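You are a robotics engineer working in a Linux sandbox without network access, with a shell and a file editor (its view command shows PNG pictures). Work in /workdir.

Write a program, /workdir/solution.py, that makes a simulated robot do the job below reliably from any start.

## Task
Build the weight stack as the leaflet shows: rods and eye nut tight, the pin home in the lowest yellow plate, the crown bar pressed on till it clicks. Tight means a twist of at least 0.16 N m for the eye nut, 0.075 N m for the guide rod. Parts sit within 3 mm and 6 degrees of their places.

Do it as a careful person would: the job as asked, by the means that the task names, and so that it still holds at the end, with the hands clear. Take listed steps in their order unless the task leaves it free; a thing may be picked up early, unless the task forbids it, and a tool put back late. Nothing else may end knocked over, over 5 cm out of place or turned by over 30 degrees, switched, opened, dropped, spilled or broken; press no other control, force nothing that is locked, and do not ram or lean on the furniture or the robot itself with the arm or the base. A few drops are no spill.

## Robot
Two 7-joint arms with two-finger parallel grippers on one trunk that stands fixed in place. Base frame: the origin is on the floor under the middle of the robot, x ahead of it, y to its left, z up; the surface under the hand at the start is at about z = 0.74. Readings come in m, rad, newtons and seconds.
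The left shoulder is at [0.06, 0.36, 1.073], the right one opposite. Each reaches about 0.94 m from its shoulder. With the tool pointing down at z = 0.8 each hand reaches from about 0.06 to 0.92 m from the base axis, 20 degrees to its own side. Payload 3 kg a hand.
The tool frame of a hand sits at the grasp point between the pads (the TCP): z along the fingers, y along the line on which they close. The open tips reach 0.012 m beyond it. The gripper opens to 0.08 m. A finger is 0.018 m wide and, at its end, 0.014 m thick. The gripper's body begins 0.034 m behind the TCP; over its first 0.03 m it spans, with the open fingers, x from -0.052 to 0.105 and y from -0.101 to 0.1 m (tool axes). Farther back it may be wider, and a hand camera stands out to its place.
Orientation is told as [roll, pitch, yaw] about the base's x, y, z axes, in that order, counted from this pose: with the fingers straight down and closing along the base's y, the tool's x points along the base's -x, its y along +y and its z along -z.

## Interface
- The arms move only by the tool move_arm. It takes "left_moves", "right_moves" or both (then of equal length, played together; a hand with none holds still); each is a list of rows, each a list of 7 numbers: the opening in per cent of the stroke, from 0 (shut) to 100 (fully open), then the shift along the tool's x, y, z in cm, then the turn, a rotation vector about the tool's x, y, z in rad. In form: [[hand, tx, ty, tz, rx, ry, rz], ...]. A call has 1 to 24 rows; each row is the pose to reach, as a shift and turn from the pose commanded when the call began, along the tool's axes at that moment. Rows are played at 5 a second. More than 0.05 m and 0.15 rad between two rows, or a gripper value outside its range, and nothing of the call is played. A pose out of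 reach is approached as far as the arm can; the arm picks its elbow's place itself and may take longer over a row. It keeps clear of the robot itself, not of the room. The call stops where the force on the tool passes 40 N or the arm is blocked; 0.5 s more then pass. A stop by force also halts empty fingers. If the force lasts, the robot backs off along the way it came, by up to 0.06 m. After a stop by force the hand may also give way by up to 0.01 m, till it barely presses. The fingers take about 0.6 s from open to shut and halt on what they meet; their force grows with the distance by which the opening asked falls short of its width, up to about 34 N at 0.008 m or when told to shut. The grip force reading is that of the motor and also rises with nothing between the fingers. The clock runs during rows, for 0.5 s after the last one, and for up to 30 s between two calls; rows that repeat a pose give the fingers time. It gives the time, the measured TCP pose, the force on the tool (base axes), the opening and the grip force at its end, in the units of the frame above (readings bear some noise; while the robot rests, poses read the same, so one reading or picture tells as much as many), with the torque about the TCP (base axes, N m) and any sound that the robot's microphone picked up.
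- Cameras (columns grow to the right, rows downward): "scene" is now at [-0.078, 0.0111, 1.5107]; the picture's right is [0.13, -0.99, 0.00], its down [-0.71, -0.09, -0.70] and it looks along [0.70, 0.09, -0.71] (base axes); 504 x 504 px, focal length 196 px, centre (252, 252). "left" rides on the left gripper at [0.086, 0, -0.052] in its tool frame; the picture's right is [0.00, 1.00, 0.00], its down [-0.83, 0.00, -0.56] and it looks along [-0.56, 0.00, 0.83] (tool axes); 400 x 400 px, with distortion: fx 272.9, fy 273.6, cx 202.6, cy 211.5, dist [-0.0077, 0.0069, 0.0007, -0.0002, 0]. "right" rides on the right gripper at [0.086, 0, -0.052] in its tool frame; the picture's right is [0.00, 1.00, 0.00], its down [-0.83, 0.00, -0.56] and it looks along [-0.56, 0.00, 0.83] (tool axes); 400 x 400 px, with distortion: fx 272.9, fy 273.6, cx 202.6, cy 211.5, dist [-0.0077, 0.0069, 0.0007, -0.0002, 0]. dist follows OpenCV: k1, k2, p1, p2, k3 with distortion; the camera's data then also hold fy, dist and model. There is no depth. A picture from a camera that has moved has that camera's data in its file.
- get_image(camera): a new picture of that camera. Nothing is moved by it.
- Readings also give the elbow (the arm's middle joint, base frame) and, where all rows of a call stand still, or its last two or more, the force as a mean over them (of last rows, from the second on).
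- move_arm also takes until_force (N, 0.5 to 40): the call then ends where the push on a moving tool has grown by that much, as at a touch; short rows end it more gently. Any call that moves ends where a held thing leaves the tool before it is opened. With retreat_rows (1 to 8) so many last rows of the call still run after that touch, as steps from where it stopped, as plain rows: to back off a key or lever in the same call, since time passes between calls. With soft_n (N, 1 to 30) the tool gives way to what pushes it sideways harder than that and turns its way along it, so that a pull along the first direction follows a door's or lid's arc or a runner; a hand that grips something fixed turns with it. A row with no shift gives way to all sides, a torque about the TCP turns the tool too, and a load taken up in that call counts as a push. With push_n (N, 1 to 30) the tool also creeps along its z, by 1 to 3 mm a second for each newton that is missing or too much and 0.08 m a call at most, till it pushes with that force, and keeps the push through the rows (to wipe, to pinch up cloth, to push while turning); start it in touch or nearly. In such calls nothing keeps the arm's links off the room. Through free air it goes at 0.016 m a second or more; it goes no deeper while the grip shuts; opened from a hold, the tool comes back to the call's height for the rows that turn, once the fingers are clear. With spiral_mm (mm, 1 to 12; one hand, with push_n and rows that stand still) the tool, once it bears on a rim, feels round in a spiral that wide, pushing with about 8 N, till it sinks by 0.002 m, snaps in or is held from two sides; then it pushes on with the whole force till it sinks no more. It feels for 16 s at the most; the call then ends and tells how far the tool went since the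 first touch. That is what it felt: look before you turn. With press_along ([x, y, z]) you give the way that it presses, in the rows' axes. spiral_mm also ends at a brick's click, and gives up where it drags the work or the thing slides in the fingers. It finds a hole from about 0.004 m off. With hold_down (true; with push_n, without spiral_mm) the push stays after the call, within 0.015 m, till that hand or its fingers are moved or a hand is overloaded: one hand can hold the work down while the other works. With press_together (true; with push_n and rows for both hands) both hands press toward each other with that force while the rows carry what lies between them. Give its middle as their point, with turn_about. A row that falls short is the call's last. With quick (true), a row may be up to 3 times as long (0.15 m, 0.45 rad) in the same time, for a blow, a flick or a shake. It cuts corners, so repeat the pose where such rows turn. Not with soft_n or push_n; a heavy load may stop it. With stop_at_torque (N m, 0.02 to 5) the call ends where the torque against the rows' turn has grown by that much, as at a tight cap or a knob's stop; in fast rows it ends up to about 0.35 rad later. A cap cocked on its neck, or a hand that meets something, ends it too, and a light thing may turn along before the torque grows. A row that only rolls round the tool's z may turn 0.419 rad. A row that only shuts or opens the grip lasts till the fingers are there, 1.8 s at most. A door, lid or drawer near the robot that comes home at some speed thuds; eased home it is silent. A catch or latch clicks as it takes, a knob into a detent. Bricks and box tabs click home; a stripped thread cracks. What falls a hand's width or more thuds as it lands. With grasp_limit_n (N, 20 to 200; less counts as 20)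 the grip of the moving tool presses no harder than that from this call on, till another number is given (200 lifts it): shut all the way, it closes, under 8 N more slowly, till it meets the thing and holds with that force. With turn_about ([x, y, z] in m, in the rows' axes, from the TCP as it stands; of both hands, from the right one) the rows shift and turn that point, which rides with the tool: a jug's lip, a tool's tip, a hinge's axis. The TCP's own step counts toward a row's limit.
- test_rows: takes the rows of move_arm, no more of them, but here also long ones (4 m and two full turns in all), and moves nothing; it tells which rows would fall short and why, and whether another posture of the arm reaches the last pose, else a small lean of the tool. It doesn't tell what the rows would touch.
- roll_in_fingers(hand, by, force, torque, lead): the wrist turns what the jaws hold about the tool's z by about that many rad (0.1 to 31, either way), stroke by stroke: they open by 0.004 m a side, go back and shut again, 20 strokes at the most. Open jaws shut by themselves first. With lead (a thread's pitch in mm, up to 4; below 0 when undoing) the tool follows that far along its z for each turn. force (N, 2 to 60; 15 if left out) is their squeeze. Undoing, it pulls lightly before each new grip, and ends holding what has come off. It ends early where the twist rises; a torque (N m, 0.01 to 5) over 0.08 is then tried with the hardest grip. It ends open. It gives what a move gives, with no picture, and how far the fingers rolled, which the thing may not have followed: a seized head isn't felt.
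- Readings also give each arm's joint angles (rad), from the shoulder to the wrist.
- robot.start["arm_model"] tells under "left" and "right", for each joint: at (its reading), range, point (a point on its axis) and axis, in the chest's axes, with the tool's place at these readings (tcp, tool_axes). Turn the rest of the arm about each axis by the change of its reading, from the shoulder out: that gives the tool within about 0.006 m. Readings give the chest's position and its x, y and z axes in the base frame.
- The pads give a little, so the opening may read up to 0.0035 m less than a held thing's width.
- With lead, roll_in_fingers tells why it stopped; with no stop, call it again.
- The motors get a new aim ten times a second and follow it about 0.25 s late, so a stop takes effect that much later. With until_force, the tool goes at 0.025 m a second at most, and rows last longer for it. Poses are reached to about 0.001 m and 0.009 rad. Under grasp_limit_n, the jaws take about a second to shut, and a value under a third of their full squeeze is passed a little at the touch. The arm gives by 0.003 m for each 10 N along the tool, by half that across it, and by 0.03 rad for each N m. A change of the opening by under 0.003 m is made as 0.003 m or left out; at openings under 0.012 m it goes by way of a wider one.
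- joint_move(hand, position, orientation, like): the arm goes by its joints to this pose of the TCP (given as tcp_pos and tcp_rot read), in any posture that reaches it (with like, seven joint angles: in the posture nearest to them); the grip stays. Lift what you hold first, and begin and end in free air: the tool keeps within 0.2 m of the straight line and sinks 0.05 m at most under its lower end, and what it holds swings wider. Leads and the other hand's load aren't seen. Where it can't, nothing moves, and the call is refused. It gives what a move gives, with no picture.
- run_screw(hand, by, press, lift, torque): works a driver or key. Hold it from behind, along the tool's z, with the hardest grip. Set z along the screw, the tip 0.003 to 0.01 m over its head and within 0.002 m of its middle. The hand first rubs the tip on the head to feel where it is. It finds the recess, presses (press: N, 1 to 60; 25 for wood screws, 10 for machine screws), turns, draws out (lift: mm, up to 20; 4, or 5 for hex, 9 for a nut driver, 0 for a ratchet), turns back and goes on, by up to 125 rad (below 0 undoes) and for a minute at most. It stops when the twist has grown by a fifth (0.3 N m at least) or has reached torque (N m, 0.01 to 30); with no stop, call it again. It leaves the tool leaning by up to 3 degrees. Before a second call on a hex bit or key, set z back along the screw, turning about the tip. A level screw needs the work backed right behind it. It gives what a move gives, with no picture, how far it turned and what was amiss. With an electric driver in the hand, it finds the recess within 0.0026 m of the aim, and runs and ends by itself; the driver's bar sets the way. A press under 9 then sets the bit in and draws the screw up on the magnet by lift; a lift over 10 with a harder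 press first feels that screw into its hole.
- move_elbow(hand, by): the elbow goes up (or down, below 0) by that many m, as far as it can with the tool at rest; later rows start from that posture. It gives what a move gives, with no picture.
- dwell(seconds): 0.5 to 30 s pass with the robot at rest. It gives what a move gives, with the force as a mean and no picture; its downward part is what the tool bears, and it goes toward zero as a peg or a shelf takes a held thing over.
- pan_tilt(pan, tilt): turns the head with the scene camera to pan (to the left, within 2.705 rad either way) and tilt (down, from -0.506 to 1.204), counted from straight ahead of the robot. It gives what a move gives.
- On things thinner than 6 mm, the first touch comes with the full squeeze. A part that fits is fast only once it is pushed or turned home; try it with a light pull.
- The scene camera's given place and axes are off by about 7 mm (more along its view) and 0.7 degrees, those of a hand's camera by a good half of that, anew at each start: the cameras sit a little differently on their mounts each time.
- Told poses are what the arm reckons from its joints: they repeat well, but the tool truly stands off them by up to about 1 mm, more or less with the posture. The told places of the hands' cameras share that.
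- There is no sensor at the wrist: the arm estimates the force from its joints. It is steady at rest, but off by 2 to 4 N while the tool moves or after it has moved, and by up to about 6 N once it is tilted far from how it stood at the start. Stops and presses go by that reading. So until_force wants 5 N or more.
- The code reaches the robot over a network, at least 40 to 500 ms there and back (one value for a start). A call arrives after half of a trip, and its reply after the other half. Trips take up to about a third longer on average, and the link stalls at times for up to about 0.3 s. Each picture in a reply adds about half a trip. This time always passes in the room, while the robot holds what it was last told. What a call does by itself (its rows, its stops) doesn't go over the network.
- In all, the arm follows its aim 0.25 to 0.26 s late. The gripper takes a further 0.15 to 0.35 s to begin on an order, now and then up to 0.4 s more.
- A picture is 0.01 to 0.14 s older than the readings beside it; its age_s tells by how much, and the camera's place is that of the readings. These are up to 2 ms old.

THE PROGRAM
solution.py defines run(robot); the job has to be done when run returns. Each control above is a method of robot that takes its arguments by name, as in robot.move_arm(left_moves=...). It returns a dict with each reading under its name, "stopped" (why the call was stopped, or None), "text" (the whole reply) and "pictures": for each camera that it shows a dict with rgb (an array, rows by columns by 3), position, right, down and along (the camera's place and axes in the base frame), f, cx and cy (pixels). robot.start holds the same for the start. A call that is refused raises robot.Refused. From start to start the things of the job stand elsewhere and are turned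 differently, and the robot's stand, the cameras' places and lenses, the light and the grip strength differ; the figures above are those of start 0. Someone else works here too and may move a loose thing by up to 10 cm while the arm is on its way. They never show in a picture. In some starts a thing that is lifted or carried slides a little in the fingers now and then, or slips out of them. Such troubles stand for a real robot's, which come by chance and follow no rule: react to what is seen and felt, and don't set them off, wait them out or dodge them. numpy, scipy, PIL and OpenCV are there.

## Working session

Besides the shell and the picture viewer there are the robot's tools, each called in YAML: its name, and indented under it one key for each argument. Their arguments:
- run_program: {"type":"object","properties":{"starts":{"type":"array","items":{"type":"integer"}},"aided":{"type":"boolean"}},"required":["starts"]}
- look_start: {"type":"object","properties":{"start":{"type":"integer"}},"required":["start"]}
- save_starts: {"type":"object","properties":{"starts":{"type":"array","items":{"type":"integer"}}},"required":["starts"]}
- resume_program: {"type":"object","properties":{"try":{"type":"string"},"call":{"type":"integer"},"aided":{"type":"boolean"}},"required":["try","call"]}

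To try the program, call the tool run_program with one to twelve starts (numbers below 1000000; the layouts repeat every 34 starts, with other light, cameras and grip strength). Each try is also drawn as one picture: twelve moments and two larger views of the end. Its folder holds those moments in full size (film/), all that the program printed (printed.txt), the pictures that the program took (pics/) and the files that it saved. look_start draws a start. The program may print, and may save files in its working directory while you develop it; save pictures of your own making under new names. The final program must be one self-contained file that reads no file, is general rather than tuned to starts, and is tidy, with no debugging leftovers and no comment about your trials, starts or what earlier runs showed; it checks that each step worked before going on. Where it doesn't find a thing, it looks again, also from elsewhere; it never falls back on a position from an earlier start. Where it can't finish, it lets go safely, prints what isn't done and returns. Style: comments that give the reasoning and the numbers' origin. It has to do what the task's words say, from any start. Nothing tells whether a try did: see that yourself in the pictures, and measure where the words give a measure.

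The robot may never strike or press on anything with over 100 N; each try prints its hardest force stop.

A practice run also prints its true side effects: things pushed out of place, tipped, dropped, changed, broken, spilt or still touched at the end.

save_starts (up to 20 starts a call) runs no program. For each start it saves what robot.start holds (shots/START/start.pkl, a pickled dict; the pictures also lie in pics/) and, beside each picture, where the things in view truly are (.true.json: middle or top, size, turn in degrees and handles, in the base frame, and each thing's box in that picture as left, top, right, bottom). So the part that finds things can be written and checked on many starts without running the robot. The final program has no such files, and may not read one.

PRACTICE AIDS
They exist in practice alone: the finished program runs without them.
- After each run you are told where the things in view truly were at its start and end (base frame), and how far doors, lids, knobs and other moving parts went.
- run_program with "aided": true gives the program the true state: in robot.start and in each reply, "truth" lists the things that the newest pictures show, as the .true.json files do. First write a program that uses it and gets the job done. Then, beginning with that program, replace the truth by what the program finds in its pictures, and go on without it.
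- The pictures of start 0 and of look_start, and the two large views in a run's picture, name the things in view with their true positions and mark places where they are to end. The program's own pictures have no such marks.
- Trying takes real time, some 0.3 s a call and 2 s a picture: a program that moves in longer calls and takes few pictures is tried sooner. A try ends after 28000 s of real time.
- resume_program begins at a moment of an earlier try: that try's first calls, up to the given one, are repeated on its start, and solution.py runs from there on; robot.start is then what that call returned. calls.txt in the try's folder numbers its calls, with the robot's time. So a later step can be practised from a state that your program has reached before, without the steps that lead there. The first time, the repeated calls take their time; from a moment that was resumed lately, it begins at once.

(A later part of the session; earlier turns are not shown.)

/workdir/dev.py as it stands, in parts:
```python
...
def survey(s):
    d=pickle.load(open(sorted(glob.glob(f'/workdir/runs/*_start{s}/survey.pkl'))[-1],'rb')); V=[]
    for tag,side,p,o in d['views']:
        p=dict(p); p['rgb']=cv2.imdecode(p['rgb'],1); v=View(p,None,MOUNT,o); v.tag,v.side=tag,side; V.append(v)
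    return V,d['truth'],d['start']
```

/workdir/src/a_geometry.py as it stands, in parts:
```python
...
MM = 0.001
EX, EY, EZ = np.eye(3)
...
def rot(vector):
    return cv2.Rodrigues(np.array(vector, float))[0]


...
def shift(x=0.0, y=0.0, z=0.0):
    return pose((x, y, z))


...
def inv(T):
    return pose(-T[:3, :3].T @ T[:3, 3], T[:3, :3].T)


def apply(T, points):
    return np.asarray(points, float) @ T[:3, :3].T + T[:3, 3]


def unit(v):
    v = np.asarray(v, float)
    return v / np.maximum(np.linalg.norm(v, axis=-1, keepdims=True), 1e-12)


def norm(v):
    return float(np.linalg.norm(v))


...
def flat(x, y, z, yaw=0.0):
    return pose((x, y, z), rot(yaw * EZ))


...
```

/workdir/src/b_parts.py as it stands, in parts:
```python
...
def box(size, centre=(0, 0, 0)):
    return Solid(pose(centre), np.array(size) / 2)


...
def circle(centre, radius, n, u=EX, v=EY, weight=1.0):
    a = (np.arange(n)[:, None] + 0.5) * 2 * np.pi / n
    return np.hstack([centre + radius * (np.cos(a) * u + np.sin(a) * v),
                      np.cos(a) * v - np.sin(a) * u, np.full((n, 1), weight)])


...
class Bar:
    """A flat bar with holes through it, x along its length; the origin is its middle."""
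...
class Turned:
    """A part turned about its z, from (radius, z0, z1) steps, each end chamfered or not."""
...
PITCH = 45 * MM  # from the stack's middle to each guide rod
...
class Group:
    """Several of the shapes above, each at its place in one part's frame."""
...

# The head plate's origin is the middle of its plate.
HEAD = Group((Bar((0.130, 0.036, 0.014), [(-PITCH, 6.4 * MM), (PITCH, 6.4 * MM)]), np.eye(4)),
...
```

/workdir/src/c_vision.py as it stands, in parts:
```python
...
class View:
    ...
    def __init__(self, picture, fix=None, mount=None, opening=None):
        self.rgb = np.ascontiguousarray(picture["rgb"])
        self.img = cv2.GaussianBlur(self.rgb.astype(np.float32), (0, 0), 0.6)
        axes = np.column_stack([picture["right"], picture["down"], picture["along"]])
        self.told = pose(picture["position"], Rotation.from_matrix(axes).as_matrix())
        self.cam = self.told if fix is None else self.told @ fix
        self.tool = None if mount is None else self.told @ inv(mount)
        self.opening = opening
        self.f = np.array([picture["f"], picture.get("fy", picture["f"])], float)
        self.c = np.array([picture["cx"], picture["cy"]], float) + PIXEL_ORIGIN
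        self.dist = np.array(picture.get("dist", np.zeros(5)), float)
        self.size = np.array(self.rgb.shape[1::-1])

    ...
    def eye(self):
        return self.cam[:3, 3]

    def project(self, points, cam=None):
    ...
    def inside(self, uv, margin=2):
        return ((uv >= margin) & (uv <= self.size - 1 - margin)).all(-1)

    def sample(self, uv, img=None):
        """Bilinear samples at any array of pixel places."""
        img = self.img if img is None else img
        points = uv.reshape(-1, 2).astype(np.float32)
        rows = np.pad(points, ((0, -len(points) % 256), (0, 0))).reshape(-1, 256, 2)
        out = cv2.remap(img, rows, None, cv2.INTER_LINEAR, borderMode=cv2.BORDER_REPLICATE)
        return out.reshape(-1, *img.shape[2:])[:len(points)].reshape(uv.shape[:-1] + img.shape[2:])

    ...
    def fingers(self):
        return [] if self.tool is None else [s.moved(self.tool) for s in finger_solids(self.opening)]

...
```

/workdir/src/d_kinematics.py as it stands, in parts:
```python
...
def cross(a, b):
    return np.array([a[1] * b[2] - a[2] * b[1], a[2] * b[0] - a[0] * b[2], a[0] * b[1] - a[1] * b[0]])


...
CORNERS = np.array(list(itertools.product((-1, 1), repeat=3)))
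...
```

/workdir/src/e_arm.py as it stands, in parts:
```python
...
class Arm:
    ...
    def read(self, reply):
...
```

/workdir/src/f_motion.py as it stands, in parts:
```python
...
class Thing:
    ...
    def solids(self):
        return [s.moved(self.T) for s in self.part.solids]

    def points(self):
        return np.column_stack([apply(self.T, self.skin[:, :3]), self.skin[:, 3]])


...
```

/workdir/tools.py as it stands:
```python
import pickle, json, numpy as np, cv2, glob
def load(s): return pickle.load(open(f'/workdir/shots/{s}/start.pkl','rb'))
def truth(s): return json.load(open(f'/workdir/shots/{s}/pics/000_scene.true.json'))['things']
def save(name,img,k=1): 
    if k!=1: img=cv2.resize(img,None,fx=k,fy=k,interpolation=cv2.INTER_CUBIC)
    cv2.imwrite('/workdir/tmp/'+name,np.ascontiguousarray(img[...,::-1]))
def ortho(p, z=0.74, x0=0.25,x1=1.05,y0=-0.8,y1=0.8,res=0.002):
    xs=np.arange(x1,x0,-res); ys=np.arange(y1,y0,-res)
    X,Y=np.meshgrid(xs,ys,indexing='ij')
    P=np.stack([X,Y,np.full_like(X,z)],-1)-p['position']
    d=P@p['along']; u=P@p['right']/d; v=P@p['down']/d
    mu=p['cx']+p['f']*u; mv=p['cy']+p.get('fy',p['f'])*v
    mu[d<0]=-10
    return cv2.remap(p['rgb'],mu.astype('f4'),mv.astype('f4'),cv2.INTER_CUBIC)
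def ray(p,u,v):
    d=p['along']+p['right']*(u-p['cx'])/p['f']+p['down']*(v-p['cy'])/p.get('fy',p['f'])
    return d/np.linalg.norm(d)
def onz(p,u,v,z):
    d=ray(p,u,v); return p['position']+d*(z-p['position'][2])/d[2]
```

View /workdir/tmp/a.png

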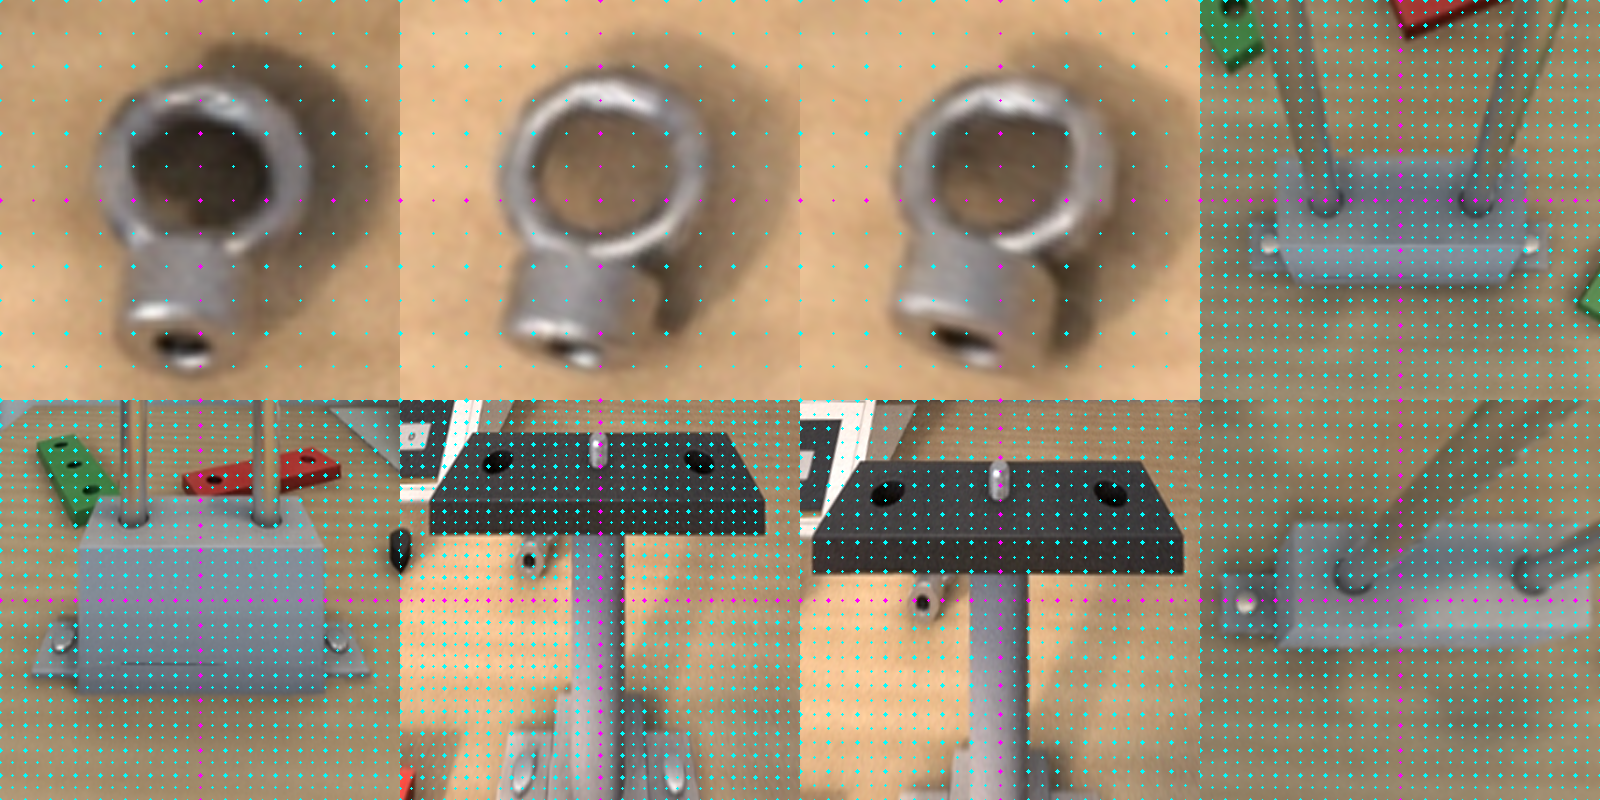

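```bash
cd /workdir; python3 - <<'E'
s=open('src/b_parts.py').read()
a=s.index("# The head plate's origin")
s=s[:a]+'''class Ring:
    """A ring of round wire in its frame's x-z plane."""

    def __init__(self, radius, wire):
        self.radius, self.wire = radius, wire
        self.solids = []

    def edges(self, eye):
        c = circle(np.zeros(3), self.radius, 32, EX, EZ)
        c = c[c[:, 2] > -0.7 * self.radius]  # the foot of the ring runs into the collar
        aside = self.wire * unit(np.cross(c[:, 3:6], eye - c[:, :3]))
        return np.vstack([np.hstack([c[:, :3] + s * aside, c[:, 3:]]) for s in (-1, 1)])


HERE = np.eye(4)
# The head plate's origin is the middle of its plate; the stud stands on it, the stem hangs from it.
HEAD = Group((Bar((0.130, 0.036, 0.014), [(-PITCH, 6.4 * MM), (PITCH, 6.4 * MM)]), HERE),
             (Turned([(4 * MM, 0.007, 0.019)], [(3.3 * MM, 0.019, 1, 12)]), HERE),
             (Turned([(6 * MM, -0.131, -0.007)], []), HERE))
# The two fixtures stand with their origins on the table.
STAND = Group((Turned([(0.0115, 0.02, 0.125)], []), HERE), (Bar((0.070, 0.044, 0.020), []), shift(z=0.010)))
HOLDER = Group((Bar((0.100, 0.036, 0.060), [(-0.030, 7 * MM), (0.030, 7 * MM)]), shift(z=0.03)))
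HOLDER.solids.append(box((0.140, 0.024, 0.008), (0, 0, 0.004)))
# The pin's origin is the middle of its knob, z toward the tip.
PIN = Turned([(0.0105, -0.011, 0.011), (2.4 * MM, 0.011, 0.051)],
             [(0.0102, 0.011, 1, 24), (0.0102, -0.011, -1, 24)])
# The nut's origin is the mouth of its thread, z toward the ring.
RING_AT = 0.030
NUT = Group((Turned([(0.010, 0, 0.015)], [(9.5 * MM, 0, -1, 24)], [(4 * MM, 0, -1, 12, 1.0)]), HERE),
            (Ring(0.013, 3 * MM), shift(z=RING_AT)))
NUT_BULK = NUT.solids + [box((0.032, 0.006, 0.032), (0, 0, RING_AT))]
'''
open('src/b_parts.py','w').write(s)
E
cat > src/g_finding.py <<'E'
# ----------------------------------------------------------------------------------------------
# Finding things: colour classes on a map seen from above, then the edge fit
# ----------------------------------------------------------------------------------------------
OTHER, RED, YELLOW, GREEN, BLUE, DARK, PALE, GREY = range(8)
CELL = 0.003
AREA = (0.18, 1.11, -0.72, 0.81)  # x and y limits of the map: all that the arms can reach


def tones(rgb):
    """Log red over green, log blue over green, and log brightness: light shifts only the last."""
    log = np.log(rgb + 8)
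    return np.stack([log[..., 0] - log[..., 1], log[..., 2] - log[..., 1], log.mean(-1)], -1)


def wood_tint(views):
    """The table's tint in one camera: the commonest warm tint in its pictures."""
    tints = np.vstack([tones(v.img[::4, ::4]).reshape(-1, 3)[:, :2] for v in views])
    tint = np.array([0.11, -0.19])
    for width in (0.12, 0.08, 0.05, 0.04):
        tint = np.median(tints[np.linalg.norm(tints - tint, axis=1) < width], axis=0)
    return tint


def rise(x, a, b):
    return np.clip((x - a) / (b - a), 0, 1)


def classes(view):
    """How far each pixel belongs to each class, 0 to 1.

    Against the wood, which keeps its tint within 0.05 in sun and shade, grey parts lie at
    (-0.11, 0.2), red at (0.75, 0.1), yellow at (0.05, -0.75) and green at (-0.6, -0.3).
    """
    if view.classes is None:
        t = tones(view.img)
        u, v, light = t[..., 0] - view.wood[0], t[..., 1] - view.wood[1], t[..., 2]
        odd = rise(np.hypot(u, v), 0.07, 0.13)
        odd[(view.img[..., 0] > 245) & (np.abs(u) < 0.2) & (np.abs(v) < 0.11)] = 0  # wood in full sun
        wood = cv2.resize(np.dstack([(1 - odd) * light, 1 - odd]), (50, 50), interpolation=cv2.INTER_AREA)
        wood = cv2.GaussianBlur(wood, (0, 0), 3) + 0.02 * wood.mean((0, 1)) + 1e-6
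        light = light - cv2.resize(wood[..., 0] / wood[..., 1], light.shape[::-1])
        plain = rise(np.hypot(u + 0.08, v - 0.15), 0.32, 0.22)
        dark = plain * rise(light, -0.35, -0.7)
        maps = [np.maximum(odd, rise(light, -0.6, -0.9)),
                rise(u, 0.2, 0.4) * rise(v, -0.2, -0.05),
                rise(v, -0.2, -0.4) * rise(np.abs(u), 0.3, 0.2),
                rise(u, -0.2, -0.35) * rise(v, 0.05, -0.08),
                rise(v, 0.4, 0.6) * rise(v + u, 0.05, 0.2),
                dark, plain * odd * rise(light, -0.15, 0.1), plain * np.maximum(odd, dark)]
        view.classes = np.dstack(maps).astype(np.float32)
    return view.classes


def clear_sight(view):
    """1 where the picture shows the room, 0 where it shows the camera's own fingers."""
    mask = np.ones(view.rgb.shape[:2], np.float32)
    for solid in view.fingers():
        corners = view.project(apply(solid.T, CORNERS * (solid.half + 2 * MM)))
        cv2.fillConvexPoly(mask, cv2.convexHull(corners.astype(np.int32)), 0)
    return mask


class Map:
    """The colour classes on the level z, averaged over the views that see each cell."""

    def __init__(self, views, z, area=AREA):
        self.z, self.corner = z, np.array(area[::2])
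        xs, ys = np.arange(area[0], area[1], CELL), np.arange(area[2], area[3], CELL)
        self.points = np.stack(np.meshgrid(xs, ys, [z], indexing="ij"), -1)[:, :, 0]
        total = np.zeros((len(xs), len(ys), 8), np.float32)
        self.seen = np.zeros((len(xs), len(ys)), np.float32)
        self.free = np.zeros_like(self.seen)  # some view sees bare table through the cell
        for view in views:
            sight = self.points - view.eye
            near = (sight @ view.cam[:3, 2] > 0.68 * np.linalg.norm(sight, axis=-1))
            if not near.any():
                continue
            uv = view.project(self.points[near])
            # Steep views count most: they show the least of a thing's sides and shadow.
            weight = view.inside(uv) * view.sample(uv, clear_sight(view)) * unit(sight[near])[:, 2] ** 4
            shown = view.sample(uv, classes(view))
            total[near] += shown * weight[:, None]
            self.seen[near] += weight
            self.free[near] = np.maximum(self.free[near], (1 - shown[:, OTHER]) * (weight > 0.03))
        self.share = total / np.maximum(self.seen, 0.02)[..., None]

    def cell(self, points):
        return np.round((np.asarray(points)[..., :2] - self.corner) / CELL).astype(int)

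    def bars(self, layer, size, count, least):
        """Poses where a rectangle of that size is full of the layer and its surround is not."""
        n = int(np.hypot(*size[:2]) / 2 / CELL) + 5
        grid = np.stack(np.meshgrid(*[np.arange(-n, n + 1) * CELL] * 2, indexing="ij"), -1)
        yaws, scores = np.arange(36) * np.pi / 36, []
        for yaw in yaws:
            out = (np.abs(grid @ rot(yaw * EZ)[:2, :2]) - np.array(size[:2]) / 2).max(-1)
            inner, outer = rise(out, CELL / 2, -CELL / 2), rise(np.abs(out - 0.008), 0.006, 0.003)
            scores.append(cv2.filter2D(layer, -1, inner / inner.sum() - 0.7 * outer / outer.sum()))
        best, found = np.max(scores, axis=0), []
        while len(found) < count and best.max() > least:
            i, j = np.unravel_index(best.argmax(), best.shape)
            found.append(flat(*self.points[i, j], yaws[np.argmax([s[i, j] for s in scores])]))
            taken = np.abs(apply(inv(found[-1]), self.points))[..., :2] < np.array(size[:2]) * (0.75, 0.8)
            best[taken.all(-1)] = 0
        return found

    def spots(self, layer, radius, count, least, surround=0.7):
        """Places where a disc of that radius is full of the layer and its surround is not."""
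        n = int(radius / CELL) + 5
        out = np.hypot(*np.meshgrid(*[np.arange(-n, n + 1) * CELL] * 2)) - radius
        inner, outer = rise(out, CELL / 2, -CELL / 2), rise(np.abs(out - 0.009), 0.005, 0.003)
        score, found = cv2.filter2D(layer, -1, inner / inner.sum() - surround * outer / outer.sum()), []
        while len(found) < count and score.max() > least:
            found.append(self.points[np.unravel_index(score.argmax(), score.shape)])
            score[np.linalg.norm(self.points - found[-1], axis=-1) < 1.8 * radius] = 0
        return found
E
python3 - <<'E'
s=open('/workdir/src/c_vision.py').read()
s=s.replace("        self.opening = opening\n","        self.opening = opening\n        self.wood, self.classes = None, None\n")
s=s.replace('''        out = cv2.remap(img, rows, None, cv2.INTER_LINEAR, borderMode=cv2.BORDER_REPLICATE)
''','''        out = cv2.remap(img, rows, None, cv2.INTER_LINEAR, borderMode=cv2.BORDER_REPLICATE)
''')
open('/workdir/src/c_vision.py','w').write(s)
E
cat > tmp/s9.py <<'E'
exec(open('dev.py').read())
ims=[]
for s in map(int,sys.argv[1:]):
    V,tr,st=survey(s); t0=time.time()
    for side in('left','right'):
        w=wood_tint([v for v in V[:16] if v.side==side])
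        for v in V: 
            if v.side==side: v.wood=w
    M=Map(V[:16],.752); print(time.time()-t0,w)
    pal=np.array([[60,0,60],[195,0,0],[195,255,0],[0,220,0],[0,60,195],[-60,60,60],[130,130,130],[0,60,0]],float)
    im=np.clip(M.share@pal,0,255)+ (M.seen<.02)[...,None]*np.array([0,0,80])
    ims.append(np.clip(im,0,255).astype('u1')[::-1,::-1])
save('a.png',grid(ims,3))
E
python3 tmp/s9.py 0 3 5 9 22 30 13 24 32
```

```text
0.5256574153900146 [ 0.1846 -0.2341]
0.5467782020568848 [ 0.1377 -0.2131]
0.5936448574066162 [ 0.0851 -0.1528]
0.48479151725769043 [ 0.1128 -0.1909]
0.49359655380249023 [ 0.1143 -0.1989]
0.5827240943908691 [ 0.1184 -0.1578]
0.521695613861084 [ 0.1396 -0.1672]
0.5767483711242676 [ 0.1616 -0.2022]
0.5959908962249756 [ 0.1122 -0.221 ]
```

View /workdir/tmp/a.png

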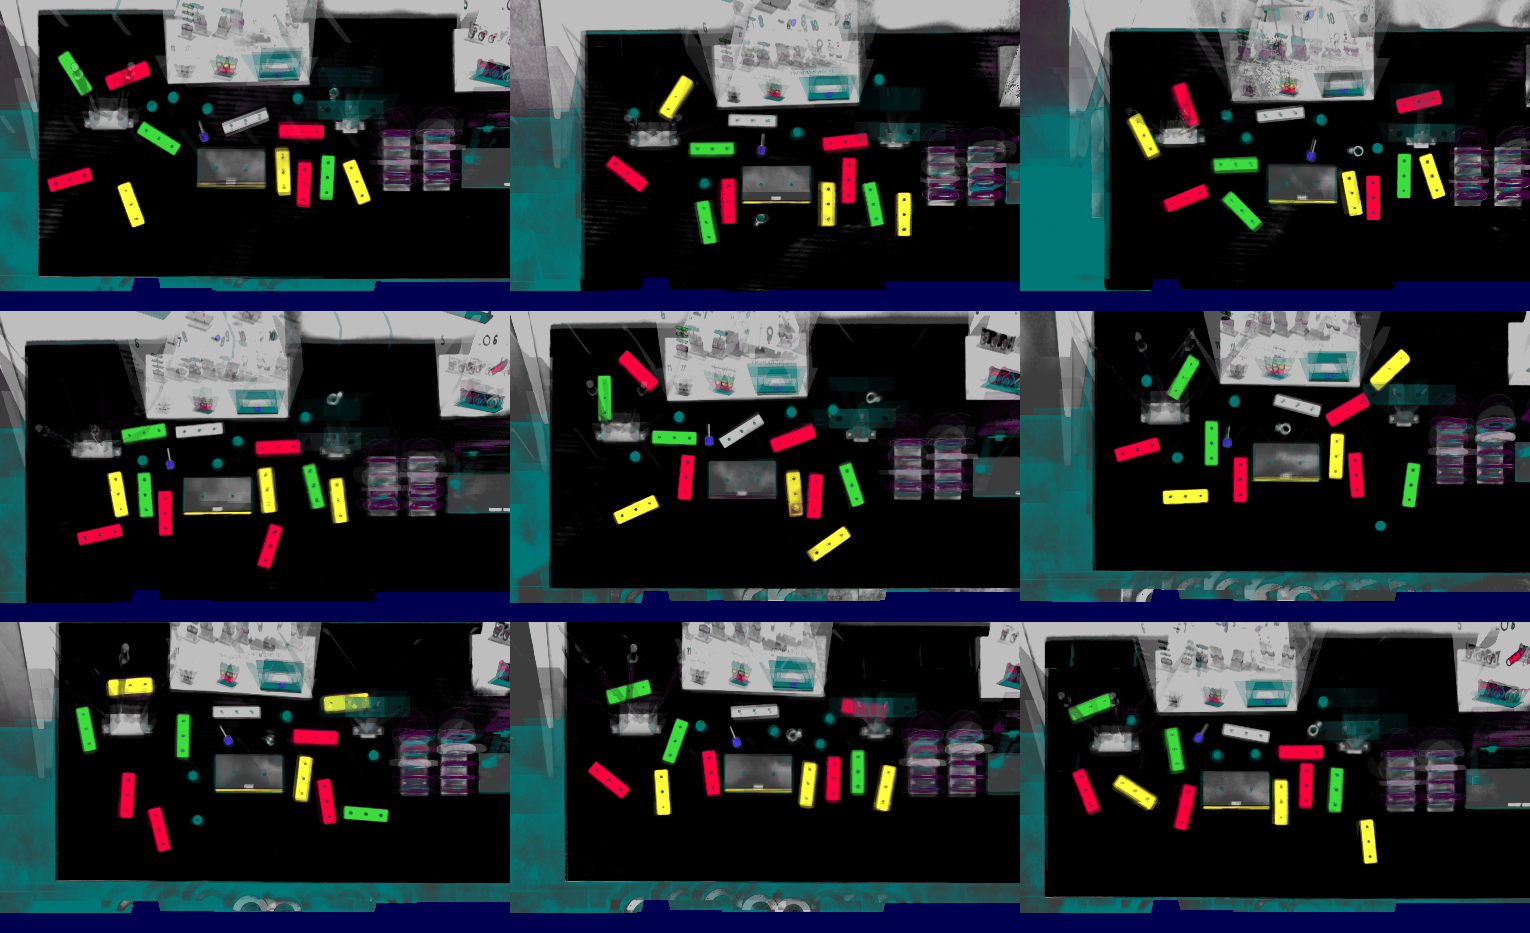

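```bash
cd /workdir; ls; ls src tmp | head -80; wc -l src/* *.py
```

```text
__pycache__
dbg.py
dev.py
exp1.py
exp2.py
exp3.py
exp4.py
exp5.py
exp6.py
exp7.py
exp8.py
exp9.py
fix0.pkl
geo0.py
geo1.py
geo2.py
geo3.py
geo4.py
geo5.py
geo6.py
h0.py
mkexp.sh
mont.py
pics
runs
shots
show.py
solution.py
src
start0
tmp
tools.py
w0.py
src:
a_geometry.py
b_parts.py
c_vision.py
d_kinematics.py
e_arm.py
f_motion.py
g_finding.py

tmp:
a.png
b.png
m0.png
m1.png
m2.png
s1.py
s2.py
s3.py
s4.py
s5.py
s6.py
s7.py
s8.py
s9.py
    81 src/a_geometry.py
   194 src/b_parts.py
   215 src/c_vision.py
   153 src/d_kinematics.py
    86 src/e_arm.py
    92 src/f_motion.py
   116 src/g_finding.py
    27 dbg.py
    41 dev.py
    24 exp1.py
    24 exp2.py
    24 exp3.py
    12 exp4.py
    10 exp5.py
    11 exp6.py
    10 exp7.py
    10 exp8.py
    29 exp9.py
    27 geo0.py
    16 geo1.py
    37 geo2.py
    29 geo3.py
     4 geo4.py
    12 geo5.py
    16 geo6.py
    69 h0.py
    12 mont.py
     8 show.py
   854 solution.py
    19 tools.py
    36 w0.py
  2298 total
```

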